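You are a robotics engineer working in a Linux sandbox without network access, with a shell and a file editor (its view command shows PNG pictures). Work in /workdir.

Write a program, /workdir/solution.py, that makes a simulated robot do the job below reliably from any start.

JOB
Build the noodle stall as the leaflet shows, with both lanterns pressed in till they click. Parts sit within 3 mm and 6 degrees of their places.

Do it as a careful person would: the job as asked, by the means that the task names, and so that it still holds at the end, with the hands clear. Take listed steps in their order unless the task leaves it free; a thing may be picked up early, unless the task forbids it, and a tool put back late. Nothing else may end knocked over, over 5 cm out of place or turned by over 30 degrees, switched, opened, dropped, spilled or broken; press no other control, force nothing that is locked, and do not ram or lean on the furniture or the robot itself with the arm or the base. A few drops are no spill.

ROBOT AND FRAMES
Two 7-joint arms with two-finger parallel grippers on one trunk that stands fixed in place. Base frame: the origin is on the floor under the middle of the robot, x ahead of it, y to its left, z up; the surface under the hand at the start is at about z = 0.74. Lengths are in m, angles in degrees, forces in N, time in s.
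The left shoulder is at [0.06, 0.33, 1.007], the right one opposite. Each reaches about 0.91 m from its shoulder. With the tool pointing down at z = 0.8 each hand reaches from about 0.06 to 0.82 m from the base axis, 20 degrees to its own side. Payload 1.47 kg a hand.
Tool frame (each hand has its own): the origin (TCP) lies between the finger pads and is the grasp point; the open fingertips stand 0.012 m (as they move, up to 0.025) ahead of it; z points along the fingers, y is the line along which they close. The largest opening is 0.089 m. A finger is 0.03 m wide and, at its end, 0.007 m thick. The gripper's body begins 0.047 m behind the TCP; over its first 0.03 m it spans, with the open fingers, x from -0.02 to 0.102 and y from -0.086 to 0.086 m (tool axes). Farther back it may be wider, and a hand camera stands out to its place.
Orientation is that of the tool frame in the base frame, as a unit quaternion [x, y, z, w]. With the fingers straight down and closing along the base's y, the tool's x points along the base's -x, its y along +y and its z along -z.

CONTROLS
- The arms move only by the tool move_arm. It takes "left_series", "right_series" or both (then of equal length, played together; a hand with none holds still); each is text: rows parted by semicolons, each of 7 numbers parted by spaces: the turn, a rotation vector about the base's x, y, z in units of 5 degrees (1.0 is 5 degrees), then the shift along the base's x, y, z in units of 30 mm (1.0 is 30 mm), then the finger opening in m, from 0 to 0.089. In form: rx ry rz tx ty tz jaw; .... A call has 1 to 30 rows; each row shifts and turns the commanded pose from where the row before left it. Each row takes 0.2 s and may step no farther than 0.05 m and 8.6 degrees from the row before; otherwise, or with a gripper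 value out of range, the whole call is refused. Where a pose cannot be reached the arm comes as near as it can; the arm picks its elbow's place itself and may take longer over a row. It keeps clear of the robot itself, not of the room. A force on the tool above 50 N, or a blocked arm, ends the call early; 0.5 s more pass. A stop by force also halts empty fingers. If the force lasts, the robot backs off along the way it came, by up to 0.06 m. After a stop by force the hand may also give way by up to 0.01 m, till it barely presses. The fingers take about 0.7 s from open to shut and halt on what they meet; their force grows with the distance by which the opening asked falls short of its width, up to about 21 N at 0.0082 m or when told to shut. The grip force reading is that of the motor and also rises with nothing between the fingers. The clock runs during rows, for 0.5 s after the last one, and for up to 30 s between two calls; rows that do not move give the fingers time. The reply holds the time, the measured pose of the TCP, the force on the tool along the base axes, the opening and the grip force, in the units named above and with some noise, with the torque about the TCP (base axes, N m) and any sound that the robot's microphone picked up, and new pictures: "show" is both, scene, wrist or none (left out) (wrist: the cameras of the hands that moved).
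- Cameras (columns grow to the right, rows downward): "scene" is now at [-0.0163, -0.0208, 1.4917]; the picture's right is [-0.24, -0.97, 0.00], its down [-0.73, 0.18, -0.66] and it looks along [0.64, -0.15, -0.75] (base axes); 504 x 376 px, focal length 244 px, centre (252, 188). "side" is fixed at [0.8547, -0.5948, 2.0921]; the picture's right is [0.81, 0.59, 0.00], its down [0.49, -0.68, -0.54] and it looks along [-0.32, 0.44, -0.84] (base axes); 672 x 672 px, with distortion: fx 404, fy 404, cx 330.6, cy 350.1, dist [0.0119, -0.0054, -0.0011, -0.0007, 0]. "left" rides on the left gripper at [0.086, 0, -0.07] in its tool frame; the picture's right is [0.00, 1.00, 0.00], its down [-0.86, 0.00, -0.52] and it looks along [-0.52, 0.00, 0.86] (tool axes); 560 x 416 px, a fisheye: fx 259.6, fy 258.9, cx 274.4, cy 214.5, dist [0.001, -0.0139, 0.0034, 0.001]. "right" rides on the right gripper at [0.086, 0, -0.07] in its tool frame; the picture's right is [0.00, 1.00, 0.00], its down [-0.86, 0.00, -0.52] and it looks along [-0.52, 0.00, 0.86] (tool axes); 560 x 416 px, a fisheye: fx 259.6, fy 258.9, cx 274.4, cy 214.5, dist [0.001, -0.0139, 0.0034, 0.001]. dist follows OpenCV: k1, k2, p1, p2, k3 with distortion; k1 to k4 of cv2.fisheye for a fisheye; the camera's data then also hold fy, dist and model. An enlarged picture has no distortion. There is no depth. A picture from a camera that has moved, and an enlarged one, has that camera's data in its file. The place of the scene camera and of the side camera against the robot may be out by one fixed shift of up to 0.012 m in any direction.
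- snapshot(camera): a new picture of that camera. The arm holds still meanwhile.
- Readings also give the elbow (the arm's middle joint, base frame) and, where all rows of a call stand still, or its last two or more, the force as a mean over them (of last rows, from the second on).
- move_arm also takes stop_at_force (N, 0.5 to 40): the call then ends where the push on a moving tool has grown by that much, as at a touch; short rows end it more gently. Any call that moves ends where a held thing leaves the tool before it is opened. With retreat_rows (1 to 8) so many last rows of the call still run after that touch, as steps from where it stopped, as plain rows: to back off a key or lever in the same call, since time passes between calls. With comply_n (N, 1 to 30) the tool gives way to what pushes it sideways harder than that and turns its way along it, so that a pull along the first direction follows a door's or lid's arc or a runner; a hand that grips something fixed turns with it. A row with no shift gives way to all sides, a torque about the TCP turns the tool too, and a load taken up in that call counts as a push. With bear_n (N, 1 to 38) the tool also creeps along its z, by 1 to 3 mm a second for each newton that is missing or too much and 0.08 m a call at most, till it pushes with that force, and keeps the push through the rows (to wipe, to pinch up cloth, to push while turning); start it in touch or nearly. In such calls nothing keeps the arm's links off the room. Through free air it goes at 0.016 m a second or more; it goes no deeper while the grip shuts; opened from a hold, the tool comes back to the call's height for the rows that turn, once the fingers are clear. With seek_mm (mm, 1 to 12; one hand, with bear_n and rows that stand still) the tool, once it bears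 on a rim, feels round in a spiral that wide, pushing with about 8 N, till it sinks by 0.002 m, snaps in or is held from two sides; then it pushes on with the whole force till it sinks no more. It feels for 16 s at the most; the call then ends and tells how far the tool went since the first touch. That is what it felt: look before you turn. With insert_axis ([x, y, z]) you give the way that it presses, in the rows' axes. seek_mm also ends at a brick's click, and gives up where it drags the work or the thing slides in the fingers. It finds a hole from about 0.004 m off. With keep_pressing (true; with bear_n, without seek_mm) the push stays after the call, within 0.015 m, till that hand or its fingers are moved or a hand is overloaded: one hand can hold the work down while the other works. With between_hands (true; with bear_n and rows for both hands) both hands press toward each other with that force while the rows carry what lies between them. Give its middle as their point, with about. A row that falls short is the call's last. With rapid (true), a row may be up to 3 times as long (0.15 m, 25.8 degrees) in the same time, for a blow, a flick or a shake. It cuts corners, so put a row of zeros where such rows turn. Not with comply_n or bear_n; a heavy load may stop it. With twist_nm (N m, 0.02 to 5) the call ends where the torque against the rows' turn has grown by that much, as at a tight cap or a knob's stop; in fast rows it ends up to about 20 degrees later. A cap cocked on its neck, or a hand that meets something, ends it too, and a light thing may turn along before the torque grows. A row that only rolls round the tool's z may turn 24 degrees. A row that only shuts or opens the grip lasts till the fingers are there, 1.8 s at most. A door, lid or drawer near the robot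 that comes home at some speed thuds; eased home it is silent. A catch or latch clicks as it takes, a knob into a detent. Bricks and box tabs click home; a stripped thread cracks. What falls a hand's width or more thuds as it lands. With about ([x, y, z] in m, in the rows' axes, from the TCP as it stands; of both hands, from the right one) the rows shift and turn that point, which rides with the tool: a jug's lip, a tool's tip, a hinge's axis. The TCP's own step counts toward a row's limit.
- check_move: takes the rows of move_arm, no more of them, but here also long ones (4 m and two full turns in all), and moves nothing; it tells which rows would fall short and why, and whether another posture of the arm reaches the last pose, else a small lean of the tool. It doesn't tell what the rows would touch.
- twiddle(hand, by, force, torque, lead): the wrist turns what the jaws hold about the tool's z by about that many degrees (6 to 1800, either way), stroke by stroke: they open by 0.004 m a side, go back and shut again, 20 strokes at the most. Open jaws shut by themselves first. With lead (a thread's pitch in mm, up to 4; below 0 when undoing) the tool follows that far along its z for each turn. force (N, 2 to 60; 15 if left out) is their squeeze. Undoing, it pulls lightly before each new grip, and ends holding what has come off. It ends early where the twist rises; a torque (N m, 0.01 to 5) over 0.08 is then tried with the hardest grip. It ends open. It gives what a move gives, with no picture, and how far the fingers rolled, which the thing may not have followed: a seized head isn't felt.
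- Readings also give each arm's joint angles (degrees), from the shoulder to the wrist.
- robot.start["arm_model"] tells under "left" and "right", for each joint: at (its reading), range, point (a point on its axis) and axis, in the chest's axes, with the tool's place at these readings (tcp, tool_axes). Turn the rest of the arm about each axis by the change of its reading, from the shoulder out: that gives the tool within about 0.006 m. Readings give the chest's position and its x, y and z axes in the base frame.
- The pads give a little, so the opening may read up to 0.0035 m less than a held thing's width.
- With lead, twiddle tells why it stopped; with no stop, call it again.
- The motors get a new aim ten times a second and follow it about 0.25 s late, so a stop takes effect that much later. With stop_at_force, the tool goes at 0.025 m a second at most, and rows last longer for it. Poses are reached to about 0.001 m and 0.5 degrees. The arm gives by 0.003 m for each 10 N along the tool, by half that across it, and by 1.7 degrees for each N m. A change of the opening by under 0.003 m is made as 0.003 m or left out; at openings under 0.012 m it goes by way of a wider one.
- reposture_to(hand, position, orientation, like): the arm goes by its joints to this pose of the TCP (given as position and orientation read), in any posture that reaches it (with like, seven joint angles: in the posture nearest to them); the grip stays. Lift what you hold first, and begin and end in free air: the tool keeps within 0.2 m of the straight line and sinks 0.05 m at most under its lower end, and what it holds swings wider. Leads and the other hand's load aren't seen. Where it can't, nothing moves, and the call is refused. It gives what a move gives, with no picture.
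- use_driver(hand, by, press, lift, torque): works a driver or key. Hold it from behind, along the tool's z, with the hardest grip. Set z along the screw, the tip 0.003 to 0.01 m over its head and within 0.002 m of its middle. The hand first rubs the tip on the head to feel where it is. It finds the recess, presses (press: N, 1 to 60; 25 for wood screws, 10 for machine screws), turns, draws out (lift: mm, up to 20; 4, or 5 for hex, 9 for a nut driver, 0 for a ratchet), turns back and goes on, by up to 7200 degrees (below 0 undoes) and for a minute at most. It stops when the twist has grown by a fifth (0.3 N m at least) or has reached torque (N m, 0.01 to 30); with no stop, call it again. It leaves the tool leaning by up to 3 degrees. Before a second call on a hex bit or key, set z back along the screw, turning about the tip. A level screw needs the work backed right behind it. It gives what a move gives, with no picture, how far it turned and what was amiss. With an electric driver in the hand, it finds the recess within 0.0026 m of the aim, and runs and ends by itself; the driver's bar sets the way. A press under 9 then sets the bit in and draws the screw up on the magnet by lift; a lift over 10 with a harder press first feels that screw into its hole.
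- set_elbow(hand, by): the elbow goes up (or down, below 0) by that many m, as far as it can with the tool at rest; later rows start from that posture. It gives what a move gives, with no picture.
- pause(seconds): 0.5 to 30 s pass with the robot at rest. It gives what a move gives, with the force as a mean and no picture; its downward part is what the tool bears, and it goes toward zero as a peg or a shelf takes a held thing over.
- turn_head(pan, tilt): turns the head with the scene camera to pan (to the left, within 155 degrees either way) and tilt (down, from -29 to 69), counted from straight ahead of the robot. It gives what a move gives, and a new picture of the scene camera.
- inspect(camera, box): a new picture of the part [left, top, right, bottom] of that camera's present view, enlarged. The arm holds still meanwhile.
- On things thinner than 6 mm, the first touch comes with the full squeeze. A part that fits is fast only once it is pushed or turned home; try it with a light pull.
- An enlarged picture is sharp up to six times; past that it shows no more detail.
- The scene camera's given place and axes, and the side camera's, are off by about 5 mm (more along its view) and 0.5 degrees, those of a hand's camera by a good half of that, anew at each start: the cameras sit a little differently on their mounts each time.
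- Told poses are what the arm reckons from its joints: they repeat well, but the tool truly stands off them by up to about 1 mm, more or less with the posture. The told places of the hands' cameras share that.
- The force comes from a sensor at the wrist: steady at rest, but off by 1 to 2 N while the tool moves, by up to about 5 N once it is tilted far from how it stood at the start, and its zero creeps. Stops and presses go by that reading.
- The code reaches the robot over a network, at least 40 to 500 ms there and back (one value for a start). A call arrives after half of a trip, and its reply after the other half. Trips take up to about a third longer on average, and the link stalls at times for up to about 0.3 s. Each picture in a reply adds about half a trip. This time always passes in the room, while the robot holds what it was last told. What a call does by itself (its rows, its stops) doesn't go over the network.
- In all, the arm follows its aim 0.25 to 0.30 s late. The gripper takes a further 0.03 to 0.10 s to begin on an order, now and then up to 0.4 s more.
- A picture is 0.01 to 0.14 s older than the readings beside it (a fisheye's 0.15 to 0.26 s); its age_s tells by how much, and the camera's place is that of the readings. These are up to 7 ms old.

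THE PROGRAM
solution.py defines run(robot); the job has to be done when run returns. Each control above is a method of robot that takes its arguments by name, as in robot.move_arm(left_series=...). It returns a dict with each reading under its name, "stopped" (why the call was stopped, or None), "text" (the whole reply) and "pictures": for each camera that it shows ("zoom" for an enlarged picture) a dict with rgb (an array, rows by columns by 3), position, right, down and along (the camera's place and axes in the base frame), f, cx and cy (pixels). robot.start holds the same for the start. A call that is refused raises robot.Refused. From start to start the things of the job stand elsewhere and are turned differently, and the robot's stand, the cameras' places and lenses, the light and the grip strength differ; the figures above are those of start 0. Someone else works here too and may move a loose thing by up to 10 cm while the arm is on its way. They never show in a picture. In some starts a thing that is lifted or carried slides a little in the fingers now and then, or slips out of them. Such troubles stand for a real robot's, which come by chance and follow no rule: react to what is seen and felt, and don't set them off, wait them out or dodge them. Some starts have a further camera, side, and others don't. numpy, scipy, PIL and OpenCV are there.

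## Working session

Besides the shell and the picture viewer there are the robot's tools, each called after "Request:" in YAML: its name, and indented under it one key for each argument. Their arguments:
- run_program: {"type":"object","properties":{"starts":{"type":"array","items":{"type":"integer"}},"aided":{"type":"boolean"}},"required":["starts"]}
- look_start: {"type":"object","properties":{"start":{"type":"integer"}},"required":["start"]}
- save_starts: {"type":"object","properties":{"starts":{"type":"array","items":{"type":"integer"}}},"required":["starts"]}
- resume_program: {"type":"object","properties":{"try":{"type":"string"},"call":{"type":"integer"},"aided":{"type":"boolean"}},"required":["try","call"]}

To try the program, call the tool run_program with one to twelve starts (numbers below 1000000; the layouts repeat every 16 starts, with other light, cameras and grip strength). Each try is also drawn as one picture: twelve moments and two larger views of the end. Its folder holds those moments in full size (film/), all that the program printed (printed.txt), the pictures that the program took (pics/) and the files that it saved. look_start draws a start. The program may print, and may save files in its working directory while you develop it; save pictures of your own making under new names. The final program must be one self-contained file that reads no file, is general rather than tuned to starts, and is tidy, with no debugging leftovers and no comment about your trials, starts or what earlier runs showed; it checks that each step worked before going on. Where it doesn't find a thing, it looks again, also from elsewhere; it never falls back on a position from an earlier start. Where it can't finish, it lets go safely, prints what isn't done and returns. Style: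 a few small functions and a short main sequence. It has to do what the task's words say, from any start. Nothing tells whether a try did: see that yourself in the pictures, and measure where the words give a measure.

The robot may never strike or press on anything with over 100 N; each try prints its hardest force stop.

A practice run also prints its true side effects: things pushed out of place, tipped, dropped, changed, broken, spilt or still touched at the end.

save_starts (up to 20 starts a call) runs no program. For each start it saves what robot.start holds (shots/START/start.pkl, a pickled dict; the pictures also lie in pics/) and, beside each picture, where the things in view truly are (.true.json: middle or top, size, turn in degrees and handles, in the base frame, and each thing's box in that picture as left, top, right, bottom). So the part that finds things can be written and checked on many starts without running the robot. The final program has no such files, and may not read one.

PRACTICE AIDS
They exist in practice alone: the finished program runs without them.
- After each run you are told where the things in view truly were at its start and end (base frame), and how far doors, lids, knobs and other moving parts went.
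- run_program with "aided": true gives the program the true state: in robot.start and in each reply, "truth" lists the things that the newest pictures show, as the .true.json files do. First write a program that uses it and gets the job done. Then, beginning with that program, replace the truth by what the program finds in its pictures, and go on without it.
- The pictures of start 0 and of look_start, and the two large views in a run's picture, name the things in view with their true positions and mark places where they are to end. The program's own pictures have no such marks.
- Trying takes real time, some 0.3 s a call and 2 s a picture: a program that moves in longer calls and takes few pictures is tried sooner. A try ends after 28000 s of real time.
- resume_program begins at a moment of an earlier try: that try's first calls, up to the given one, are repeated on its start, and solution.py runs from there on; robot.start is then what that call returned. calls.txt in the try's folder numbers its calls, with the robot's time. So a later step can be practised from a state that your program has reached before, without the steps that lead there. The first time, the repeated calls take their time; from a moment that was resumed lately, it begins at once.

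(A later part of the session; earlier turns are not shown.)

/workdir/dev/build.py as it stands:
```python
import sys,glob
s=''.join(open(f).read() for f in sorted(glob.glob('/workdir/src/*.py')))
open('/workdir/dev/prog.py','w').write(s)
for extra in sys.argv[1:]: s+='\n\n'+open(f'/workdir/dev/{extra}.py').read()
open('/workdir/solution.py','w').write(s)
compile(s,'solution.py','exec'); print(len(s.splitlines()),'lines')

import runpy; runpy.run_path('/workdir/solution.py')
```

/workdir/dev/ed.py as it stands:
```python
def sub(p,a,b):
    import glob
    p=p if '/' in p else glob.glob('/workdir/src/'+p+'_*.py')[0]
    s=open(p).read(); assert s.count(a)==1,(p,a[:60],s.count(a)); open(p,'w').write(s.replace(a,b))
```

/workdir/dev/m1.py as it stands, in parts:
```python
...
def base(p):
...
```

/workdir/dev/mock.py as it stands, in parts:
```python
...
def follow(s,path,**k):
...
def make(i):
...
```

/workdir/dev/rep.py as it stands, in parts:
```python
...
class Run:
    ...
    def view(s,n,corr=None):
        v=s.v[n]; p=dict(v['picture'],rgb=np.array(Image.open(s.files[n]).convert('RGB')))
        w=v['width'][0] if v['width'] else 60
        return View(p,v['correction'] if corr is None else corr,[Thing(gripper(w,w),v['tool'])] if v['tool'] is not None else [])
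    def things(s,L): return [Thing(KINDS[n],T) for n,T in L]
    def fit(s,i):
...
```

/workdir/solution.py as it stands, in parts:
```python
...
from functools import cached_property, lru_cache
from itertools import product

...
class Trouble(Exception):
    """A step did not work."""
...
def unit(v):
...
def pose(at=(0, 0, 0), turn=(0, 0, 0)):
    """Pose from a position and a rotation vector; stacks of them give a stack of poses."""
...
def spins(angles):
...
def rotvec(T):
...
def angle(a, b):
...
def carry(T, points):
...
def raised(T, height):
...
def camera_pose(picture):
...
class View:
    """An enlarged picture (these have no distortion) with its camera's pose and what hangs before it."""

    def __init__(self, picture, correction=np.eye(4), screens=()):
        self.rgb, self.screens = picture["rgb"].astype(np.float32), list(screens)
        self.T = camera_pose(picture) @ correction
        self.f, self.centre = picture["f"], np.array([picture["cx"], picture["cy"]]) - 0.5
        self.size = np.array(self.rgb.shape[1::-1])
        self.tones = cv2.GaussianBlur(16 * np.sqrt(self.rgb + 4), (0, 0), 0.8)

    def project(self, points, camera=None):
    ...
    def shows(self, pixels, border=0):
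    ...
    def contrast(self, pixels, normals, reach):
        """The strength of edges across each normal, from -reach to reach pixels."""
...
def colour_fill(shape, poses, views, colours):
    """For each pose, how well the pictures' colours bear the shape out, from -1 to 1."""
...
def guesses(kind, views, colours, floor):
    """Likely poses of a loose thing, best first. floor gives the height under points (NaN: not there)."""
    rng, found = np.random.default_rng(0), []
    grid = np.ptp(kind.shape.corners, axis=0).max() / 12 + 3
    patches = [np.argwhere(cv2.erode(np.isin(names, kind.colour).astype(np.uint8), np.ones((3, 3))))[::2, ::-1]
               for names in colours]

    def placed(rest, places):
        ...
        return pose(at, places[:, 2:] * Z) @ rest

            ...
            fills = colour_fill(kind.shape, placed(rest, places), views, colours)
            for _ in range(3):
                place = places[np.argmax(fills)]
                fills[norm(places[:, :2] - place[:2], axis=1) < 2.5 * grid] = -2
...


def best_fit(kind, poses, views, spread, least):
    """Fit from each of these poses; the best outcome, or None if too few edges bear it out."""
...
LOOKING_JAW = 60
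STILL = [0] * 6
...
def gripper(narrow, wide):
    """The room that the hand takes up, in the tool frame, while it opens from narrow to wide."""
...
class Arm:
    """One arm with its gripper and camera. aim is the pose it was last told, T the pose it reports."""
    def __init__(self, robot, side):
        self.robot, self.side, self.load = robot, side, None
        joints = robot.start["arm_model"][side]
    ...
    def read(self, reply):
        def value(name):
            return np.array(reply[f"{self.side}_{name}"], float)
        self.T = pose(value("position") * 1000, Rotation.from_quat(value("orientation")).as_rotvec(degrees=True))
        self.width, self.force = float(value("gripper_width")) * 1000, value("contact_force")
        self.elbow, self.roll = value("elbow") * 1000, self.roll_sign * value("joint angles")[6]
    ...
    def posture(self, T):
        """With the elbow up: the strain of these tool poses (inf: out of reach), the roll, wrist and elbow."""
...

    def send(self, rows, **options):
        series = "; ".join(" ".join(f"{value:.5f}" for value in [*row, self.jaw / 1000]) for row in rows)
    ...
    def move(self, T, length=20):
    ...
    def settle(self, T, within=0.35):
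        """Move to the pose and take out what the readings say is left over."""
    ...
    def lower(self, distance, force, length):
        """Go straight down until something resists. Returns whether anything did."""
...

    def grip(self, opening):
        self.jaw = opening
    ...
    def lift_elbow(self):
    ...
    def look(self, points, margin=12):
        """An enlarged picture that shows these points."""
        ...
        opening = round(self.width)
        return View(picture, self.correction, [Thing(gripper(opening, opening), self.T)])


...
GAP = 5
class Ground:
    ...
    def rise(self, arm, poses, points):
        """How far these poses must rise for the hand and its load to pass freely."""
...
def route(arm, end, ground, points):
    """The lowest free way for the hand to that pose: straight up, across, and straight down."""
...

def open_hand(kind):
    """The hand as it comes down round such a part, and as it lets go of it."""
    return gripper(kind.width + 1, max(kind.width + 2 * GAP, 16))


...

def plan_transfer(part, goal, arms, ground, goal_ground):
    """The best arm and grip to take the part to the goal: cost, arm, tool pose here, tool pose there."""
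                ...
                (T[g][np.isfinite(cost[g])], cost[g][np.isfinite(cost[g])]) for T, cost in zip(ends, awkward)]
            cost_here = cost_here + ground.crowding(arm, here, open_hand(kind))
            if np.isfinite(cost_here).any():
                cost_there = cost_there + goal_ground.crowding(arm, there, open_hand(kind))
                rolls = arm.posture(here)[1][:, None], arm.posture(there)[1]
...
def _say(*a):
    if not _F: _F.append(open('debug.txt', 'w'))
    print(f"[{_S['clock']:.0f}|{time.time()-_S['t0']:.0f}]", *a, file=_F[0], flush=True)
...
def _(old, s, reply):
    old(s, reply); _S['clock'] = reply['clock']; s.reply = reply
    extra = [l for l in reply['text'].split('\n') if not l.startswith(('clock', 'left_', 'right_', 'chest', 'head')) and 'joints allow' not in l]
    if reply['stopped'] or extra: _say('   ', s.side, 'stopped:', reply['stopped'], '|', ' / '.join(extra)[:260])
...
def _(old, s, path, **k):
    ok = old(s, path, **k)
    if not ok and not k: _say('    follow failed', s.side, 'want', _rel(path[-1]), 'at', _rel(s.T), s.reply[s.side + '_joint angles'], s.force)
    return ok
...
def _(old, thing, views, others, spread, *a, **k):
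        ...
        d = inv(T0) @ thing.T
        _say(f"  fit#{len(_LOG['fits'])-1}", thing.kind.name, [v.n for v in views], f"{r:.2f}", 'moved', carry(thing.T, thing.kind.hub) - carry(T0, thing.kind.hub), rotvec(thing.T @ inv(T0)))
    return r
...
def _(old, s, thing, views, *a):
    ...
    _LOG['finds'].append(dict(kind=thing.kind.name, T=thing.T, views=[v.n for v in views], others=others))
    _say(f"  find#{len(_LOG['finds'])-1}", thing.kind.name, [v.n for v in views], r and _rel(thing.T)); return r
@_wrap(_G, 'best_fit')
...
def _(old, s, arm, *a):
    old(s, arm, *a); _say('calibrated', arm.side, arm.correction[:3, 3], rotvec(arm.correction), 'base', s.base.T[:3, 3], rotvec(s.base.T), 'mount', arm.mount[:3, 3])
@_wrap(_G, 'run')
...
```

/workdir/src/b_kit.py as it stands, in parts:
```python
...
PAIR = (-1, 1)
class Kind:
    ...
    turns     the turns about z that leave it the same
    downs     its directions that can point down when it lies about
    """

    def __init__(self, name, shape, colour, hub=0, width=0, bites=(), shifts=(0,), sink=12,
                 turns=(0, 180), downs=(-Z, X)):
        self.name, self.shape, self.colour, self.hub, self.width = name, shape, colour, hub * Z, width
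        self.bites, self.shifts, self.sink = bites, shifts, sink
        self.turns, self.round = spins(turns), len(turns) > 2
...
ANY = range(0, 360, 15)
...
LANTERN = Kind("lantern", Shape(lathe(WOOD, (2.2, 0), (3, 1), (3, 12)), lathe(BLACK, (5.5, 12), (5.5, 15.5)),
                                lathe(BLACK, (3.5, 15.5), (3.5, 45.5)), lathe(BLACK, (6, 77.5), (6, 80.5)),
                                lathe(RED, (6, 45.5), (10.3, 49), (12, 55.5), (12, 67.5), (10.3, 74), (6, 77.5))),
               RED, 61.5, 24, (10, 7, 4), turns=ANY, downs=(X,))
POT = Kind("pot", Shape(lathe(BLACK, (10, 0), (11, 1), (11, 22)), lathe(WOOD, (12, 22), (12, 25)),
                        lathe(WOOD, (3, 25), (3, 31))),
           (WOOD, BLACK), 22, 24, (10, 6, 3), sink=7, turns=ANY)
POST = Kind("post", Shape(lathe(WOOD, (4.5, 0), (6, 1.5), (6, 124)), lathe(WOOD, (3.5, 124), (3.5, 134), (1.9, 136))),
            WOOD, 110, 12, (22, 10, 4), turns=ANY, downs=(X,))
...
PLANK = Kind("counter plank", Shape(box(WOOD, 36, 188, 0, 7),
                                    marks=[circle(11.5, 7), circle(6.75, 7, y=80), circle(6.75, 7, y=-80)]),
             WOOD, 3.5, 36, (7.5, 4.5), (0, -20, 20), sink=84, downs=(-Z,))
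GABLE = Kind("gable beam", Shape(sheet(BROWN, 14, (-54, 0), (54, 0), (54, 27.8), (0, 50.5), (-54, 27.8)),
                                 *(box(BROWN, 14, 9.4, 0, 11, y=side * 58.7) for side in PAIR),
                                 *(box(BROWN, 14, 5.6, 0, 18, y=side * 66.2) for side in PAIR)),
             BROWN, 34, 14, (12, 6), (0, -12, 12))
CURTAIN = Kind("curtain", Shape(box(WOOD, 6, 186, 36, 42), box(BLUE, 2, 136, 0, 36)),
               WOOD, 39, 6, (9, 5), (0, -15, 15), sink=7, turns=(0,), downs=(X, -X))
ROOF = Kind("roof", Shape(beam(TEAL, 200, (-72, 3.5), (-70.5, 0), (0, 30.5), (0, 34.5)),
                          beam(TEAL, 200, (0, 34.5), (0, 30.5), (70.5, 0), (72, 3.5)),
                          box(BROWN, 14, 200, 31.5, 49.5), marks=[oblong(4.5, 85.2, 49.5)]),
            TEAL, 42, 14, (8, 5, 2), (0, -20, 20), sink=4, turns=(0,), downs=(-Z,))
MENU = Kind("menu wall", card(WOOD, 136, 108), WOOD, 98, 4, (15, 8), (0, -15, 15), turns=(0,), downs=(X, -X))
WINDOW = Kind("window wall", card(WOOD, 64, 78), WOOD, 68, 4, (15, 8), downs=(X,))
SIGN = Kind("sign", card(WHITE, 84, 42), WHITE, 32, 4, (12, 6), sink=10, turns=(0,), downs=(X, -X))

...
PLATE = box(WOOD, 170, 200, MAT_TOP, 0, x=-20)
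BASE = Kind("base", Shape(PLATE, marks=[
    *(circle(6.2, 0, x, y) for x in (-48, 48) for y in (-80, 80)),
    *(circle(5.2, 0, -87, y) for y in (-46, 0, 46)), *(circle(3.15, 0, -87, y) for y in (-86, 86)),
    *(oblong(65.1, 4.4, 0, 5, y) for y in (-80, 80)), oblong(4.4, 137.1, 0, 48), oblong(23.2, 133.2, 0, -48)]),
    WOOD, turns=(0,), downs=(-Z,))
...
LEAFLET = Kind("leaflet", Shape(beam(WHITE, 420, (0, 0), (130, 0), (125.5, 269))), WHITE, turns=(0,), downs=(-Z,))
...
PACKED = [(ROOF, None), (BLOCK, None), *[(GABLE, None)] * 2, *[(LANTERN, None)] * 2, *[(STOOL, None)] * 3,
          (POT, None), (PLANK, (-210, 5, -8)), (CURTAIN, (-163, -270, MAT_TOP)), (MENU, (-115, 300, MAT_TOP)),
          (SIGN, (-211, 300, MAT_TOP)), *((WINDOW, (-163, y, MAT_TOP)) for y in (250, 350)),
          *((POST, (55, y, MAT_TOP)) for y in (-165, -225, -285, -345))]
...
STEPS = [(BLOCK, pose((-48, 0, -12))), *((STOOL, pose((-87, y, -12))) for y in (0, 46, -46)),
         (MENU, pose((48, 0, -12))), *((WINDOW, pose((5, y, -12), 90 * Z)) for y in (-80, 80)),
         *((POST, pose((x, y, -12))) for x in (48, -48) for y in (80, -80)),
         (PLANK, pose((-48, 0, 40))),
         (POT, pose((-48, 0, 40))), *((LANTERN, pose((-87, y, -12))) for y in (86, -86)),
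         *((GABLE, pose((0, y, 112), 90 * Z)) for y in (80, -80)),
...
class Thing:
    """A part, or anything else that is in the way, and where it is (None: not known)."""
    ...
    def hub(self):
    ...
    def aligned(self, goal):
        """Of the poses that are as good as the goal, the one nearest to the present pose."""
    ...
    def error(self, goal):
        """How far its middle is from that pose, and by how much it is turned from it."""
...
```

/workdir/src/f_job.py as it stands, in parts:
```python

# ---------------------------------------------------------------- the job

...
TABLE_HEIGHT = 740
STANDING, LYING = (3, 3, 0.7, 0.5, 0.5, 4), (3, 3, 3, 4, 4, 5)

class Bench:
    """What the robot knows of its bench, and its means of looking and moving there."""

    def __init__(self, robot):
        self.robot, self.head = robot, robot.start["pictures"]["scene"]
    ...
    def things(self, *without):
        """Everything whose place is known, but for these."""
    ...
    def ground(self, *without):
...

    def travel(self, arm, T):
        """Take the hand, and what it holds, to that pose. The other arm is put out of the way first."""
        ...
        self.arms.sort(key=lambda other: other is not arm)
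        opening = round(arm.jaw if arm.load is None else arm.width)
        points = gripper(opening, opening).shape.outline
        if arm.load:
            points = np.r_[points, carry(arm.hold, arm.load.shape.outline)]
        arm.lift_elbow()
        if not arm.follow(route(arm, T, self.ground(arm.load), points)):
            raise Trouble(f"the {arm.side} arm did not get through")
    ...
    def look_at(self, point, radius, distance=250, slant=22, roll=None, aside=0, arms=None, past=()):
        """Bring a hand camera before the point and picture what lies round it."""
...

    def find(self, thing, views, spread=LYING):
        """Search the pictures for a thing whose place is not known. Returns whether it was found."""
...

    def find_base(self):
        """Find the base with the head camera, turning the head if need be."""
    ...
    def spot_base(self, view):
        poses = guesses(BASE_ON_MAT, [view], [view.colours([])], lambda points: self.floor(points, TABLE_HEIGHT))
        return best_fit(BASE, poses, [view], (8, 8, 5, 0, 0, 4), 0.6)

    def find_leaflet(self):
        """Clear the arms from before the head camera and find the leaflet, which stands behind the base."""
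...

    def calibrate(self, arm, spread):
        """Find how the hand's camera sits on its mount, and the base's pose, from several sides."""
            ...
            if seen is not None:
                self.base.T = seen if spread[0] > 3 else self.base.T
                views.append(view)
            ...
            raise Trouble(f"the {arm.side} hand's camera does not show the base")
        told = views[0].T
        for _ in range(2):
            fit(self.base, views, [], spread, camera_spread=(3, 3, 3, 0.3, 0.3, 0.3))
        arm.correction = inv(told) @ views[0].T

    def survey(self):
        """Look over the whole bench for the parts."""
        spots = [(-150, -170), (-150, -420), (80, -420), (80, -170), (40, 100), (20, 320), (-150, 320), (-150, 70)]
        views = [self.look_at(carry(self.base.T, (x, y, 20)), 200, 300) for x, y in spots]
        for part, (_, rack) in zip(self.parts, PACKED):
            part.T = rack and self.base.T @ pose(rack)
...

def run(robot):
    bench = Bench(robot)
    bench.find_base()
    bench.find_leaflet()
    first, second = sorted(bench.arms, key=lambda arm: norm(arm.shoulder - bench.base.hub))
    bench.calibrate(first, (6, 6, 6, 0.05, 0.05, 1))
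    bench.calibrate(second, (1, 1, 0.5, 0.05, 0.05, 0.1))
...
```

View /workdir/v.png

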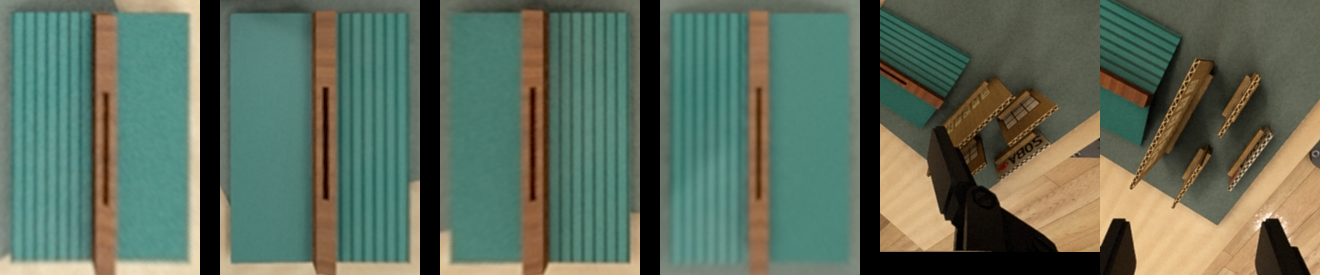

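```bash
cd /workdir/dev && cat > p.py <<'E'
from ed import sub
sub('b','''    downs     its directions that can point down when it lies about
''','''    downs     its directions that can point down when it lies about
    bearer    the sort of part that it rests on, if that is not the base
''')
sub('b','downs=(-Z, X)):','downs=(-Z, X), bearer=None):')
sub('b','self.bites, self.shifts, self.sink = bites, shifts, sink','self.bites, self.shifts, self.sink, self.bearer = bites, shifts, sink, bearer')
s=open('/workdir/src/b_kit.py').read()
i=s.index('POT = Kind'); j=s.index('POST = Kind'); pot=s[i:j]; s=s[:i]+s[j:]; k=s.index('GABLE = Kind'); s=s[:k]+pot+s[k:]
open('/workdir/src/b_kit.py','w').write(s)
sub('b','sink=7, turns=ANY)','sink=7, turns=ANY, bearer=PLANK)')
sub('b','sink=84, downs=(-Z,))','sink=84, downs=(-Z,), bearer=POST)')
sub('b','(0, -12, 12))','(0, -12, 12), bearer=POST)')
sub('b','sink=7, turns=(0,), downs=(X, -X))','sink=7, turns=(0,), downs=(X, -X), bearer=GABLE)')
sub('b','sink=4, turns=(0,), downs=(-Z,))','sink=4, turns=(0,), downs=(-Z,), bearer=GABLE)')
sub('b','sink=10, turns=(0,), downs=(X, -X))','sink=10, turns=(0,), downs=(X, -X), bearer=ROOF)')
sub('c','for _ in range(3):\n                place =','for _ in range(4):\n                place =')
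sub('c','def best_fit(','''def ribbing(T, views):
    """How plainly the pictures show rows of tiles on the front slope of a roof in this pose."""
    points = carry(T, [(-x, y, 34.5 - 0.43 * x) for x in range(20, 65) for y in (-60, 0, 60)])
    contrasts = []
    for view in views:
        pixels, above = view.project(points), angle(view.T[:3, 3] - points, Z) < 45
        across = unit(view.project(points + T[:3, 0]) - pixels)
        contrasts.append(view.contrast(pixels, across, 0)[above & view.shows(pixels, 5)])
    return np.median(np.r_[np.concatenate(contrasts).ravel(), 0])


def best_fit(''')
sub('d','''self.robot, self.side, self.load = robot, side, None''','''self.robot, self.side, self.load, self.drift = robot, side, None, np.eye(4)''')
sub('d','''        self.T = pose(value("position") * 1000, Rotation.from_quat(value("orientation")).as_rotvec(degrees=True))
''','''        turn = Rotation.from_quat(value("orientation")).as_rotvec(degrees=True)
        self.T = self.drift @ pose(value("position") * 1000, turn)
''')
sub('d','''        return View(picture, self.correction, [Thing(gripper(opening, opening), self.T)])
''','''        return View(picture, self.drift @ camera_pose(picture) @ self.correction,
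                    [Thing(gripper(opening, opening), self.T)])

    def correct(self, change, views):
        """Take it that the arm, and so its camera in these views, stands off its readings by this much more."""
        self.drift, self.T, self.aim = change @ self.drift, change @ self.T, change @ self.aim
        for view in views:
            view.T = change @ view.T
        if self.load:
            self.load.T = self.T @ self.hold
''')
sub('c','def __init__(self, picture, correction=np.eye(4), screens=()):','def __init__(self, picture, camera=None, screens=()):')
sub('c','self.T = camera_pose(picture) @ correction','self.T = camera_pose(picture) if camera is None else camera')
sub('e','def plan_transfer(part, goal, arms, ground, goal_ground):','def plan_transfer(part, goal, arms, ground):')
sub('e','goal_ground.crowding','ground.crowding')
s=open('/workdir/src/f_job.py').read()
i=s.index('    def find(self'); j=s.index('    def find_base')
s=s[:i]+'''    def find(self, thing, views):
        """Search the pictures for a thing whose place is not known. Returns whether it was found."""
        others = self.things(thing)
        colours, best = [view.colours(others) for view in views], (0.95, None)
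        for thing.T in guesses(thing.kind, views, colours, self.floor)[:8]:
            support = fit(thing, views, others, LOOSE)
            if support > 0.55:
                score = support + colour_fill(thing.shape, thing.T[None], views, colours)[0]
                best = max(best, (score, thing.T), key=lambda guess: guess[0])
        thing.T = best[1]
        if thing.T is not None and thing.kind is ROOF:
            thing.T = max(thing.T @ spins((0, 180)), key=lambda T: ribbing(T, views))
        return thing.T is not None

    def search(self, part):
        """Look for a part that is not where it was thought to be: there first, then all over the bench."""
        spots = carry(self.base.T, SPOTS)
        if part.T is not None:
            last = np.r_[part.hub[:2], spots[0, 2]]
            spots = np.r_[[last, last], spots[np.argsort(norm(spots - last, axis=1))]]
        views, before = [], part.T
        for spot, (slant, roll) in [*zip(spots, cycle([(0, None), (35, None)])), *zip(spots, cycle([(35, -90), (35, 90)]))]:
            part.T = before
            views.append(self.look_at(spot, 170, 260, slant, roll))
            if self.find(part, views[-3:]):
                return
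        raise Trouble(f"the {part.kind.name} is not to be seen")

    def register(self, arm, views):
        """Correct the arm's readings by where its pictures show the base."""
        seen = Thing(BASE, self.base.T)
        if fit(seen, views, self.things(self.base), (1, 1, 1, 0.1, 0.1, 0.2)) > 0.6:
            arm.correct(self.base.T @ inv(seen.T), views)

'''+s[j:]
s=s.replace('STANDING, LYING = (3, 3, 0.7, 0.5, 0.5, 4), (3, 3, 3, 4, 4, 5)','''SPOTS = [(-180, -170, 20), (-180, -420, 20), (80, -420, 20), (80, -170, 20),
         (40, 100, 20), (20, 320, 20), (-180, 320, 20), (-180, 70, 20)]

# How far a pose may be off, in shifts and turns: of a loose part, a held one and a built-in one.
LOOSE, HELD, BUILT = (3, 3, 3, 4, 4, 5), (3, 0.7, 3, 1.5, 4, 1.5), (1, 1, 0.7, 0.7, 0.7, 1)''')
i=s.index('        spots = [(-150'); j=s.index('        for part, (_, rack)')
s=s[:i]+'        views = [self.look_at(spot, 200, 300) for spot in carry(self.base.T, SPOTS)]\n'+s[j:]
s=s.replace('''        told = views[0].T
        for _ in range(2):
            fit(self.base, views, [], spread, camera_spread=(3, 3, 3, 0.3, 0.3, 0.3))
        arm.correction = inv(told) @ views[0].T
''','''        told, seen = views[0].T, Thing(BASE, self.base.T)
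        for _ in range(2):
            fit(seen, views, [], (4, 4, 4, 0.05, 0.05, 1), camera_spread=(3, 3, 3, 0.3, 0.3, 0.3))
        arm.correction = inv(told) @ views[0].T
        if first:
            self.base.T = seen.T
        arm.correct(self.base.T @ inv(seen.T), [])
''').replace('def calibrate(self, arm, spread):','def calibrate(self, arm, first):').replace('seen if spread[0] > 3 else self.base.T','seen if first else self.base.T')
s=s[:s.index('def run(robot)')].rstrip()+'\n'
s=s.replace('---- the job','---- the bench')
open('/workdir/src/f_job.py','w').write(s)
sub('a','from itertools import product','from itertools import cycle, product')
E
python3 p.py && mv ../src/f_job.py ../src/f_bench.py && cat > ../src/g_job.py <<'E'


# ---------------------------------------------------------------- the job

def approach(bench, part, goal):
    """Bring the open hand over the part and make sure of it. Returns the arm and its poses here and at the goal."""
    for _ in range(5):
        _, arm, here, there = plan_transfer(part, goal, bench.arms, bench.ground(part))
        if arm is None:
            raise Trouble(f"there is no way to grip the {part.kind.name}")
        before, arm.jaw = part.T, LOOKING_JAW
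        bench.travel(arm, raised(here, bench.headroom(arm, here, 45)))
        if fit(part, [arm.look(part.corners)], bench.things(part), LOOSE) < 0.55:
            part.T = before
            bench.search(part)
        elif max(part.error(before)) < 6:
            return arm, part.T @ inv(before) @ here, there
    raise Trouble(f"the {part.kind.name} does not stay in its place")


def take(bench, part, goal):
    """Grip and lift the part. Returns the arm, and the goal turned the way that suits the grip."""
    kind = part.kind
    arm, here, there = approach(bench, part, goal)
    seat = there @ inv(here) @ part.T
    arm.jaw = opening(kind)
    arm.settle(raised(here, max(arm.T[2, 3] - here[2, 3], 20)), 0.6)
    height = arm.aim[2, 3] - here[2, 3]
    if height > 20 and arm.lower(height - 15, 6, 5) or arm.lower(arm.T[2, 3] - here[2, 3], 5, 2):
        if arm.T[2, 3] - here[2, 3] > 2.5:
            raise Trouble(f"the fingers met something on the way to the {kind.name}")
        arm.move(raised(arm.aim, 1.5))
    arm.grip(0)
    if abs(arm.width - kind.width) > 3:
        raise Trouble(f"the fingers missed the {kind.name}")
    arm.load, arm.hold = part, inv(arm.T) @ part.T
    arm.move(raised(arm.aim, 25), 4)
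    return arm, seat


def adapt(bench, kind, seat, views):
    """The seat, moved along with the parts that bear it as the pictures show them."""
    bearers = [part for part in bench.parts if part.kind is kind.bearer and part.goal is not None]
    bearers = sorted(bearers, key=lambda part: norm(part.hub - seat[:3, 3]))[:2]
    meant, found = [], []
    for part in bearers:
        seen = Thing(part.kind, part.T)
        if fit(seen, views, bench.things(part), BUILT) > 0.5:
            part.T = seen.T
        marks = part.kind.hub + np.outer(PAIR, Y) * (0 if part.kind.round else 50)
        meant.append(carry(part.aligned(part.goal), marks))
        found.append(carry(part.T, marks))
    if not bearers:
        return seat
    meant, found = np.concatenate(meant), np.concatenate(found)
    a, b = ((points - points.mean(0))[:, :2] @ (1, 1j) for points in (meant, found))
    return pose(found.mean(0), np.angle(np.vdot(a, b), deg=True) * Z) @ pose(-meant.mean(0)) @ seat


def sight(bench, arm, seat):
    """Measure how the part lies in the hand and where its seat is. Returns that seat."""
    part = arm.load
    views = [arm.look(np.r_[carry(bench.base.T, PLATE.corners), part.corners]),
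             arm.look(np.r_[part.corners, carry(seat, part.shape.corners)])]
    bench.register(arm, views)
    for _ in range(2):
        support = fit(part, views, bench.things(part), HELD, arm.T)
        arm.hold = inv(arm.T) @ part.T
    if support < 0.5:
        raise Trouble(f"the {part.kind.name} is not to be seen in the hand")
    return adapt(bench, part.kind, seat, views)


def insert(bench, arm, seat):
    """Put the held part into its seat."""
    part, sink = arm.load, arm.load.kind.sink
    T = seat @ inv(arm.hold)
    bench.travel(arm, raised(T, bench.headroom(arm, T, sink + 15)))
    T = sight(bench, arm, seat) @ inv(arm.hold)
    height = arm.aim[2, 3] - T[2, 3]
    if height > sink + 25:
        arm.move(raised(T, height))
        if arm.lower(height - sink - 15, 6, 5):
            raise Trouble(f"the {part.kind.name} met something over its place")
        T = sight(bench, arm, seat) @ inv(arm.hold)
    arm.settle(raised(T, sink + 5))
    arm.lower(sink + 9, 6, 1)
    if arm.T[2, 3] - T[2, 3] > 2:
        arm.seek(3, 12)
    if part.kind is LANTERN:
        arm.lower(8, 30, 1)
    true = sight(bench, arm, seat)
    if part.error(true)[0] > 2.5:
        raise Trouble(f"the {part.kind.name} does not go in")


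def let_go(bench, arm):
    """Open the hand and take it up clear of the part."""
    part, arm.load = arm.load, None
    arm.grip(opening(part.kind))
    arm.move(raised(arm.aim, 20), 4)
    arm.move(raised(arm.aim, bench.headroom(arm, arm.aim, 20)))
    arm.grip(LOOKING_JAW)
    views = [arm.look(np.r_[carry(bench.base.T, PLATE.corners), part.corners]), arm.look(part.corners)]
    bench.register(arm, views)
    return fit(part, views, bench.things(part), BUILT) > 0.5


def build_in(bench, kind, goal):
    spare = [part for part in bench.parts if part.kind is kind and part.goal is None]
    for part in spare:
        if part.T is None:
            bench.search(part)
    part = min(spare, key=lambda part: plan_transfer(part, goal, bench.arms, bench.ground(part))[0])
    arm, seat = take(bench, part, goal)
    insert(bench, arm, Thing(kind, seat).aligned(goal))
    let_go(bench, arm)
    part.goal = goal


def prepare(bench):
    bench.find_base()
    bench.find_leaflet()
    for rank, arm in enumerate(sorted(bench.arms, key=lambda arm: norm(arm.shoulder - bench.base.hub))):
        bench.calibrate(arm, rank == 0)
    bench.survey()


def run(robot):
    bench = Bench(robot)
    prepare(bench)
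    for kind, goal in STEPS:
        build_in(bench, kind, bench.base.T @ goal)
E
cat > p.py <<'E'
from ed import sub
sub('e','''def open_hand(kind):
    """The hand as it comes down round such a part, and as it lets go of it."""
    return gripper(kind.width + 1, max(kind.width + 2 * GAP, 16))
''','''def opening(kind):
    """How wide the hand is as it comes down round such a part, and as it lets go of it."""
    return max(kind.width + 2 * GAP, 16)


def open_hand(kind):
    return gripper(kind.width + 1, opening(kind))
''')
sub('f','''        opening = round(arm.jaw if arm.load is None else arm.width)
        points = gripper(opening, opening).shape.outline
        if arm.load:
            points = np.r_[points, carry(arm.hold, arm.load.shape.outline)]
        arm.lift_elbow()
        if not arm.follow(route(arm, T, self.ground(arm.load), points)):''','''        arm.lift_elbow()
        if not arm.follow(route(arm, T, self.ground(arm.load), arm.outline())):''')
sub('f','''    def travel(''','''    def headroom(self, arm, T, least):
        """How far over that pose the hand, and what it holds, is in free air."""
        return max(least, self.ground(arm.load).rise(arm, T, arm.outline()))

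    def travel(''')
sub('d','''    def send(self''','''    def outline(self):
        """Points on the hand and on what it holds, in the tool frame."""
        width = round(self.width if self.load else self.jaw)
        points = gripper(width, width).shape.outline
        return np.r_[points, carry(self.hold, self.load.shape.outline)] if self.load else points

    def send(self''')
sub('d','''    def grip(self''','''    def seek(self, radius, force):
        """Feel round for the hole under what the hand holds, and push it down there."""
        self.send([STILL], bear_n=force, seek_mm=radius, insert_axis=[0, 0, -1])
        self.aim = self.T

    def grip(self''')
E
python3 p.py && cat > debug.py <<'E'
# ======================================================= DEVELOPMENT ONLY
import pickle, time, traceback, base64
np.set_printoptions(precision=2, suppress=True, linewidth=200)
_LOG = dict(views=[], fits=[], finds=[], states=[]); _S = dict(clock=0, t0=time.time(), bench=None, depth=0, zoom=0, calls=0)
_F = []
def _say(*a):
    if not _F: _F.append(open('debug.txt', 'w'))
    print(f"[{_S['clock']:.0f}|{_S['calls']}]", *a, file=_F[0], flush=True)
def _rel(T):
    B = _S['bench'].base.T
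    T = T if B is None else inv(B) @ T
    return f"{T[:3,3].round(1)} tilt {min(angle(T[:3,2],Z),angle(T[:3,2],-Z)):.1f} yaw {np.degrees(np.arctan2(T[1,0],T[0,0])):.1f}"
def _off(part, goal):
    G = part.aligned(goal); return f"foot {(part.T - G)[:3, 3]} rot {rotvec(part.T @ inv(G))}"
def _wrap(owner, name):
    def deco(f):
        old = owner[name] if isinstance(owner, dict) else getattr(owner, name)
        new = lambda *a, **k: f(old, *a, **k)
        owner.__setitem__(name, new) if isinstance(owner, dict) else setattr(owner, name, new)
    return deco
_G = globals()
class _Proxy:
    def __init__(s, r): s.r, s.start, s.Refused = r, r.start, r.Refused
    def __getattr__(s, n):
        def call(**k):
            _S['calls'] += 1; reply = getattr(s.r, n)(**k); _S['clock'] = reply.get('clock', _S['clock']); return reply
        return call
def _state(things): return [(t.kind.name, t.T.copy()) for t in things if t.T is not None]
def _slim(p): return {k: (v.shape if k == 'rgb' else np.asarray(v).tolist()) for k, v in p.items()}
def _fat(p): return dict(p, rgb=np.zeros(p['rgb']))
def _dump(b):
    arms = [{k: (_slim(v) if k == 'lens' else b.parts.index(v) if k == 'load' and v else v) for k, v in vars(a).items() if k not in ('robot', 'reply')} for a in b.arms]
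    return pickle.dumps(dict(arms=arms, busy=b.busy and b.busy.side, head=_slim(b.head), base=b.base.T, leaflet=b.leaflet.T, parts=[(p.T, p.goal) for p in b.parts], calls=_S['calls']))
def _restore(robot, data):
    d = pickle.loads(data); b = Bench.__new__(Bench); b.robot, b.head, b.arms = robot, _fat(d['head']), []
    b.base, b.leaflet, b.parts = Thing(BASE, d['base']), Thing(LEAFLET, d['leaflet']), [Thing(k) for k, _ in PACKED]
    for p, (T, goal) in zip(b.parts, d['parts']): p.T, p.goal = T, goal
    for a in d['arms']:
        arm = Arm.__new__(Arm); vars(arm).update(a, robot=robot, lens=_fat(a['lens']), load=None if a['load'] is None else b.parts[a['load']]); b.arms.append(arm)
    b.busy = next((a for a in b.arms if a.side == d['busy']), None); _S.update(bench=b, calls=d['calls']); return b
def _mark(label, *extra): _LOG['states'].append((_S['calls'], label, _dump(_S['bench']), extra))
@_wrap(Bench, '__init__')
def _(old, s, robot): _S['bench'] = s; old(s, robot)
@_wrap(Arm, 'read')
def _(old, s, reply):
    old(s, reply); s.reply = reply
    extra = [l for l in reply['text'].split('\n') if not l.startswith(('clock', 'left_', 'right_', 'chest', 'head', 'stopped')) and 'joints allow' not in l]
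    if reply['stopped'] and 'stop_at' not in reply['stopped'] or extra: _say('    !', reply['stopped'], '|', ' / '.join(extra)[:300])
@_wrap(Arm, 'follow')
def _(old, s, path, **k):
    ok = old(s, path, **k)
    if not ok and not k: _say('    follow failed', s.side, 'want', _rel(path[-1]), 'at', _rel(s.T), s.reply[s.side + '_joint angles'], s.force)
    return ok
@_wrap(Arm, 'lower')
def _(old, s, distance, force, *a):
    z = s.T[2, 3]; r = old(s, distance, force, *a)
    if r or s.load: _say(f'    lower {distance:.1f} F{force}: went {z - s.T[2, 3]:.1f} hit {r} f {s.force}', s.load and _rel(s.load.T) or '')
    return r
@_wrap(Arm, 'seek')
def _(old, s, *a):
    T = s.T; r = old(s, *a); _say('    seek', a, 'went', (s.T - T)[:3, 3], 'f', s.force, s.load and _rel(s.load.T) or ''); return r
@_wrap(Arm, 'grip')
def _(old, s, w):
    old(s, w)
    if w == 0: _say('    shut', s.side, f'{s.width:.1f}', _rel(s.T), 'roll', round(s.roll), 'f', s.force)
@_wrap(Arm, 'correct')
def _(old, s, change, views):
    T = s.T; old(s, change, views); d = (s.T - T)[:3, 3]
    if norm(d) > 1: _say('    corrected', s.side, d, rotvec(change))
@_wrap(_G, 'enlarge')
def _(old, robot, camera, *a):
    p = old(robot, camera, *a); p['n'] = _S['zoom']; p['call'] = _S['calls']; _S['zoom'] += 1; return p
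@_wrap(View, '__init__')
def _(old, s, picture, *a):
    old(s, picture, *a); s.n = picture.get('n')
    if s.n is not None:
        _LOG['views'].append(dict(picture={k: v for k, v in picture.items() if k != 'rgb'}, camera=s.T,
                                  tool=s.screens[0].T if s.screens else None, width=[round(x.width) for x in _S['bench'].arms if s.screens and x.T is s.screens[0].T]))
@_wrap(_G, 'fit')
def _(old, thing, views, others, spread, *a, **k):
    T0 = thing.T.copy(); cams = [v.T.copy() for v in views]; r = old(thing, views, others, spread, *a, **k)
    if not _S['depth']:
        _LOG['fits'].append(dict(kind=thing.kind.name, T0=T0, T=thing.T.copy(), views=[v.n for v in views], cams=cams, others=_state(others), spread=spread, a=a, k=k, r=r))
        d = carry(thing.T, thing.kind.hub) - carry(T0, thing.kind.hub)
        if r < 0.7 or thing.kind is not BASE and (norm(d) > 0.25 or norm(rotvec(thing.T @ inv(T0))) > 0.3):
            _say(f"  fit#{len(_LOG['fits'])-1}", thing.kind.name, [v.n for v in views], f"{r:.2f}", 'moved', d.round(1), rotvec(thing.T @ inv(T0)).round(1))
    return r
@_wrap(Bench, 'find')
def _(old, s, thing, views, *a):
    others = _state(s.things(thing)); _S['depth'] += 1
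    try: r = old(s, thing, views, *a)
    finally: _S['depth'] -= 1
    _LOG['finds'].append(dict(kind=thing.kind.name, T=thing.T, views=[v.n for v in views], others=others))
    _say(f"  find#{len(_LOG['finds'])-1}", thing.kind.name, views[-1].n, r and _rel(thing.T)); return r
@_wrap(_G, 'best_fit')
def _(old, *a):
    _S['depth'] += 1
    try: return old(*a)
    finally: _S['depth'] -= 1
@_wrap(Bench, 'calibrate')
def _(old, s, arm, *a):
    old(s, arm, *a); _say('calibrated', arm.side, arm.correction[:3, 3], rotvec(arm.correction), 'base', s.base.T[:3, 3], rotvec(s.base.T))
@_wrap(_G, 'build_in')
def _(old, b, kind, goal):
    _say('STEP', kind.name, _rel(goal)); _mark('step')
    old(b, kind, goal)
    for part in b.parts:
        if part.goal is goal: _say('  DONE', kind.name, _off(part, goal))
@_wrap(_G, 'insert')
def _(old, b, arm, seat, *a):
    _mark('insert', seat); return old(b, arm, seat, *a)
@_wrap(_G, 'sight')
def _(old, b, arm, seat):
    r = old(b, arm, seat); _say('  sight', _off(arm.load, r), '| seat', (r - seat)[:3, 3] if arm.load.kind.bearer else ''); return r
@_wrap(Trouble, '__init__')
def _(old, s, *a): old(s, *a); _say('  TROUBLE', *a)
@_wrap(_G, 'run')
def _(old, robot):
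    try: (_G.get('_resumed') or old)(_Proxy(robot))
    except Exception: traceback.print_exc(file=__import__('sys').stdout); _say(traceback.format_exc()[-600:])
    finally:
        _LOG['end'] = _state(_S['bench'].things()) if _S['bench'].base.T is not None else []
        pickle.dump(_LOG, open('log.pkl', 'wb')); _say('end', f"{time.time()-_S['t0']:.0f}s real")
E
cat > resume.py <<'E'
# usage: resume.py RUN CALL [script]: builds solution.py to go on from the state marked at that call
import sys,glob,pickle,base64,subprocess
d=sorted(glob.glob(f'/workdir/runs/*{sys.argv[1]}'))[-1]; L=pickle.load(open(d+'/log.pkl','rb'))
c,label,data,extra=[s for s in L['states'] if s[0]==int(sys.argv[2])][-1]
body=open(f'/workdir/dev/{sys.argv[3]}.py').read() if len(sys.argv)>3 else '''
def _go(b, label, extra):
    if label == 'insert':
        part = b.busy.load; insert(b, b.busy, extra[0]); let_go(b, b.busy); part.goal = min((b.base.T @ g for k, g in STEPS if k is part.kind), key=lambda g: norm(g[:3, 3] - part.T[:3, 3]))
    build(b)
'''
open('/workdir/dev/_r.py','w').write(body+f"\ndef _resumed(robot):\n    _go(_restore(robot, base64.b64decode({base64.b64encode(data)!r})), {label!r}, pickle.loads(base64.b64decode({base64.b64encode(pickle.dumps(extra))!r})))\n")
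subprocess.run(['python3','/workdir/dev/build.py','debug','_r'],check=True); print(d.split('/')[-1],c,label)
E
cat > p.py <<'E'
from ed import sub
sub('g','''def run(robot):
    bench = Bench(robot)
    prepare(bench)
    for kind, goal in STEPS:
        build_in(bench, kind, bench.base.T @ goal)
''','''def build(bench):
    for kind, goal in STEPS:
        goal = bench.base.T @ goal
        if not any(part.kind is kind and np.array_equal(part.goal, goal) for part in bench.parts):
            build_in(bench, kind, goal)


def run(robot):
    bench = Bench(robot)
    prepare(bench)
    build(bench)
''')
sub('/workdir/dev/rep.py',"View(p,v['correction'] if corr is None else corr,","View(p,v['camera'] if 'camera' in v else camera_pose(p)@v['correction'],")
E
python3 p.py && python3 build.py debug && cat > t11.py <<'E'
from rep import *
import mock
for name in sys.argv[1:]:
    r=Run(name); b=mock.make(r.start%16); E=r.things(r.log['end']); b.base.T=[t for t in E if t.kind is BASE][0].T; b.leaflet.T=[t for t in E if t.kind is LEAFLET][0].T
    views=[r.view(n) for n in r.log['finds'][0]['views']]
    for part,(_,rack) in zip(b.parts,PACKED): part.T=rack and b.base.T@pose(rack)
    for p in b.parts:
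        if p.T is None: b.find(p,views)
    print(name,'rib',[ribbing(T,views) for T in b.parts[0].T@spins((0,180))],rotvec(b.parts[0].T))
    for kind,goal in STEPS:
        goal=b.base.T@goal; t0=time.time(); sp=[p for p in b.parts if p.kind is kind and p.goal is None and p.T is not None]
        if not sp: print(kind.name,'missing'); continue
        pl=[plan_transfer(p,goal,b.arms,b.ground(p)) for p in sp]; i=np.argmin([x[0] for x in pl]); c,arm,here,there=pl[i]; p=sp[i]
        print(f'  {kind.name[:7]} {c:.1f}',arm and f"{arm.side[0]} tilt {angle(here[:3,2],-Z):.0f}>{angle(there[:3,2],-Z):.0f} roll {arm.posture(here)[1]:.0f}>{arm.posture(there)[1]:.0f} tcp {(inv(p.T)@here)[:3,3].round()}",f'{time.time()-t0:.1f}s')
        p.T=p.goal=goal
        if arm: b.arms.sort(key=lambda o:o is not arm); arm.roll=arm.posture(there)[1]
E
(python3 t11.py 012_start7  > o1.txt 2>&1 & python3 t11.py 012_start0  > o2.txt 2>&1; wait; cat o1.txt o2.txt)
```

```text
1281 lines
012_start7 rib [np.float32(9.1762085), np.float32(0.73353666)] [-0.5  0.1 18.1]
  counter 0.6 r tilt 0>0 roll -136>-67 tcp [-0.  0. 55.] 0.2s
  stool 0.2 r tilt 1>0 roll -11>25 tcp [ 0. -0. 54.] 1.7s
  stool inf None 0.5s
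  stool inf None 0.2s
  menu wa 1.0 r tilt 10>10 roll -47>-79 tcp [  0.  -2. 108.] 0.2s
  window  0.3 r tilt 0>0 roll -40>14 tcp [ 0.  0. 78.] 0.2s
  window  1.1 r tilt 10>10 roll -41>34 tcp [-0. -2. 78.] 0.1s
  post 2.6 r tilt 10>10 roll 107>110 tcp [  3.   6. 114.] 2.7s
  post 1.5 r tilt 0>0 roll 104>103 tcp [ -3.  -6. 113.] 1.1s
  post 0.0 r tilt 0>0 roll 106>105 tcp [ -0.   0. 113.] 0.4s
  post 0.0 r tilt 0>0 roll 110>106 tcp [ -0.   0. 113.] 0.2s
  counter 2.2 r tilt 10>10 roll 136>123 tcp [ 0.  3. 20.] 0.3s
  pot 1.4 r tilt 7>10 roll 111>117 tcp [-2. -3. 41.] 1.2s
  lantern 6.1 r tilt 29>50 roll -141>-49 tcp [-18.  -2.  68.] 3.6s
  lantern inf None 0.2s
  gable b 0.7 r tilt 0>0 roll 90>28 tcp [-0.  0. 47.] 0.4s
  gable b 0.4 r tilt 1>0 roll 91>14 tcp [ 0.  0. 47.] 0.1s
  curtain 0.3 r tilt 0>0 roll 84>114 tcp [-0.  0. 55.] 0.2s
  roof 4.7 l tilt 20>20 roll -90>-116 tcp [ 0.  7. 61.] 0.3s
  sign 1.5 r tilt 0>0 roll -34>-68 tcp [ 0.  0. 45.] 0.2s
012_start0 rib [np.float32(9.387137), np.float32(0.55233306)] [ 0.2  0.3 95.4]
  counter 0.2 r tilt 0>0 roll -66>-73 tcp [ 0.  0. 55.] 0.2s
  stool 0.2 r tilt 1>0 roll 19>18 tcp [-0. -0. 54.] 2.2s
  stool 3.0 r tilt 1>0 roll -5>-127 tcp [ 7. -0. 54.] 1.4s
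  stool inf None 0.6s
  menu wa 1.7 r tilt 10>10 roll -53>-83 tcp [  0.  -2. 108.] 0.2s
  window  0.3 r tilt 0>0 roll -47>8 tcp [ 0.  0. 78.] 0.3s
  window  1.1 r tilt 10>10 roll -48>27 tcp [ 0. -2. 78.] 0.1s
  post 4.1 r tilt 20>20 roll 97>97 tcp [  3.   5. 115.] 2.9s
  post 2.4 r tilt 0>0 roll 104>97 tcp [ -2.  -7. 113.] 1.9s
  post 0.7 r tilt 10>10 roll 40>46 tcp [ -0.   0. 113.] 0.8s
  post 0.7 r tilt 10>10 roll 34>30 tcp [ -0.   0. 113.] 0.4s
  counter 3.1 r tilt 0>0 roll 111>105 tcp [  0. -20.  20.] 0.3s
  pot 0.2 r tilt 3>0 roll 86>92 tcp [-0.  0. 37.] 1.0s
  lantern 7.2 r tilt 22>60 roll -135>-42 tcp [-18.  -3.  72.] 2.1s
  lantern inf None 0.3s
  gable b 1.2 r tilt 10>10 roll -79>26 tcp [ 0. -2. 47.] 0.4s
  gable b 0.6 r tilt 1>0 roll -70>8 tcp [-0.  0. 47.] 0.1s
  curtain 0.2 r tilt 0>0 roll 78>107 tcp [ 0.  0. 55.] 0.2s
  roof inf None 0.2s
  sign 1.3 r tilt 0>0 roll -41>-74 tcp [ 0.  0. 45.] 0.1s
```

```bash
cd /workdir/dev && cat > p.py <<'E'
from ed import sub
sub('g','''            build_in(bench, kind, goal)
''','''            try:
                build_in(bench, kind, goal)
            except Trouble as trouble:
                if "no way" not in str(trouble):
                    raise
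''')
E
python3 p.py && python3 build.py debug
```

```text
1285 lines
```

Request:
run_program:
  starts: [15]

```text
start 15: the program ran to its end; ended at 334 s after 165 calls; force stops 0; side effects: none; picture: runs/013_start15/film.png
truly, at the start (base frame, m): stall post middle [0.68, -0.222, 0.817], turned -90.0 degrees; stall post middle [0.68, -0.282, 0.817], turned -90.0 degrees; stall post middle [0.68, -0.342, 0.817], turned -90.0 degrees; stall post middle [0.68, -0.402, 0.817], turned -90.0 degrees; peg stool middle [0.745, -0.337, 0.761], turned -36.0 degrees; peg stool middle [0.639, -0.276, 0.77], turned 153.0 degrees; peg stool middle [0.434, -0.338, 0.77], turned 0.0 degrees; menu wall middle [0.51, 0.243, 0.803], turned -90.0 degrees; window wall middle [0.462, 0.293, 0.788], turned -90.0 degrees; window wall middle [0.462, 0.193, 0.788], turned -90.0 degrees; counter block middle [0.474, -0.052, 0.775], turned -90.0 degrees; counter plank middle [0.415, -0.052, 0.762], turned -90.0 degrees; noodle pot middle [0.435, 0.107, 0.764], turned 122.0 degrees; gable beam middle [0.565, -0.282, 0.774], turned 0.0 degrees; gable beam middle [0.515, -0.282, 0.774], turned 0.0 degrees; shop curtain middle [0.462, -0.327, 0.77], turned -90.0 degrees
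truly, at the end (base frame, m): stall post middle [0.68, -0.222, 0.817], turned -90.0 degrees; stall post middle [0.68, -0.282, 0.817], turned -90.0 degrees; stall post middle [0.68, -0.342, 0.817], turned -90.0 degrees; stall post middle [0.68, -0.402, 0.817], turned -90.0 degrees; peg stool middle [0.538, -0.056, 0.776], turned -5.0 degrees; peg stool middle [0.538, -0.103, 0.776], turned 176.0 degrees; peg stool middle [0.538, -0.01, 0.776], turned -26.0 degrees; menu wall middle [0.51, 0.243, 0.803], turned -90.0 degrees; window wall middle [0.462, 0.293, 0.788], turned -90.0 degrees; window wall middle [0.462, 0.193, 0.788], turned -90.0 degrees; counter block middle [0.578, -0.056, 0.781], turned -90.0 degrees; counter plank middle [0.415, -0.052, 0.762], turned -90.0 degrees; noodle pot middle [0.435, 0.107, 0.764], turned 122.0 degrees; gable beam middle [0.565, -0.282, 0.774], turned 0.0 degrees; gable beam middle [0.515, -0.282, 0.774], turned 0.0 degrees; shop curtain middle [0.462, -0.327, 0.77], turned -90.0 degrees
Traceback (most recent call last):
  File "solution.py", line 1281, in _
    try: (_G.get('_resumed') or old)(_Proxy(robot))
         ~~~~~~~~~~~~~~~~~~~~~~~~~~~^^^^^^^^^^^^^^^
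  File "solution.py", line 1160, in run
    build(bench)
    ~~~~~^^^^^^^
  File "solution.py", line 1151, in build
    build_in(bench, kind, goal)
    ~~~~~~~~^^^^^^^^^^^^^^^^^^^
  File "solution.py", line 1180, in <lambda>
    new = lambda *a, **k: f(old, *a, **k)
                          ~^^^^^^^^^^^^^^
  File "solution.py", line 1268, in _
    old(b, kind, goal)
    ~~~^^^^^^^^^^^^^^^
  File "solution.py", line 1134, in build_in
    let_go(bench, arm)
    ~~~~~~^^^^^^^^^^^^
  File "solution.py", line 1118, in let_go
    arm.move(raised(arm.aim, 20), 4)
    ~~~~~~~~^^^^^^^^^^^^^^^^^^^^^^^^
  File "solution.py", line 636, in move
    raise Trouble(f"the {self.side} arm did not get through")
<run_path>.Trouble: the right arm did not get through
```

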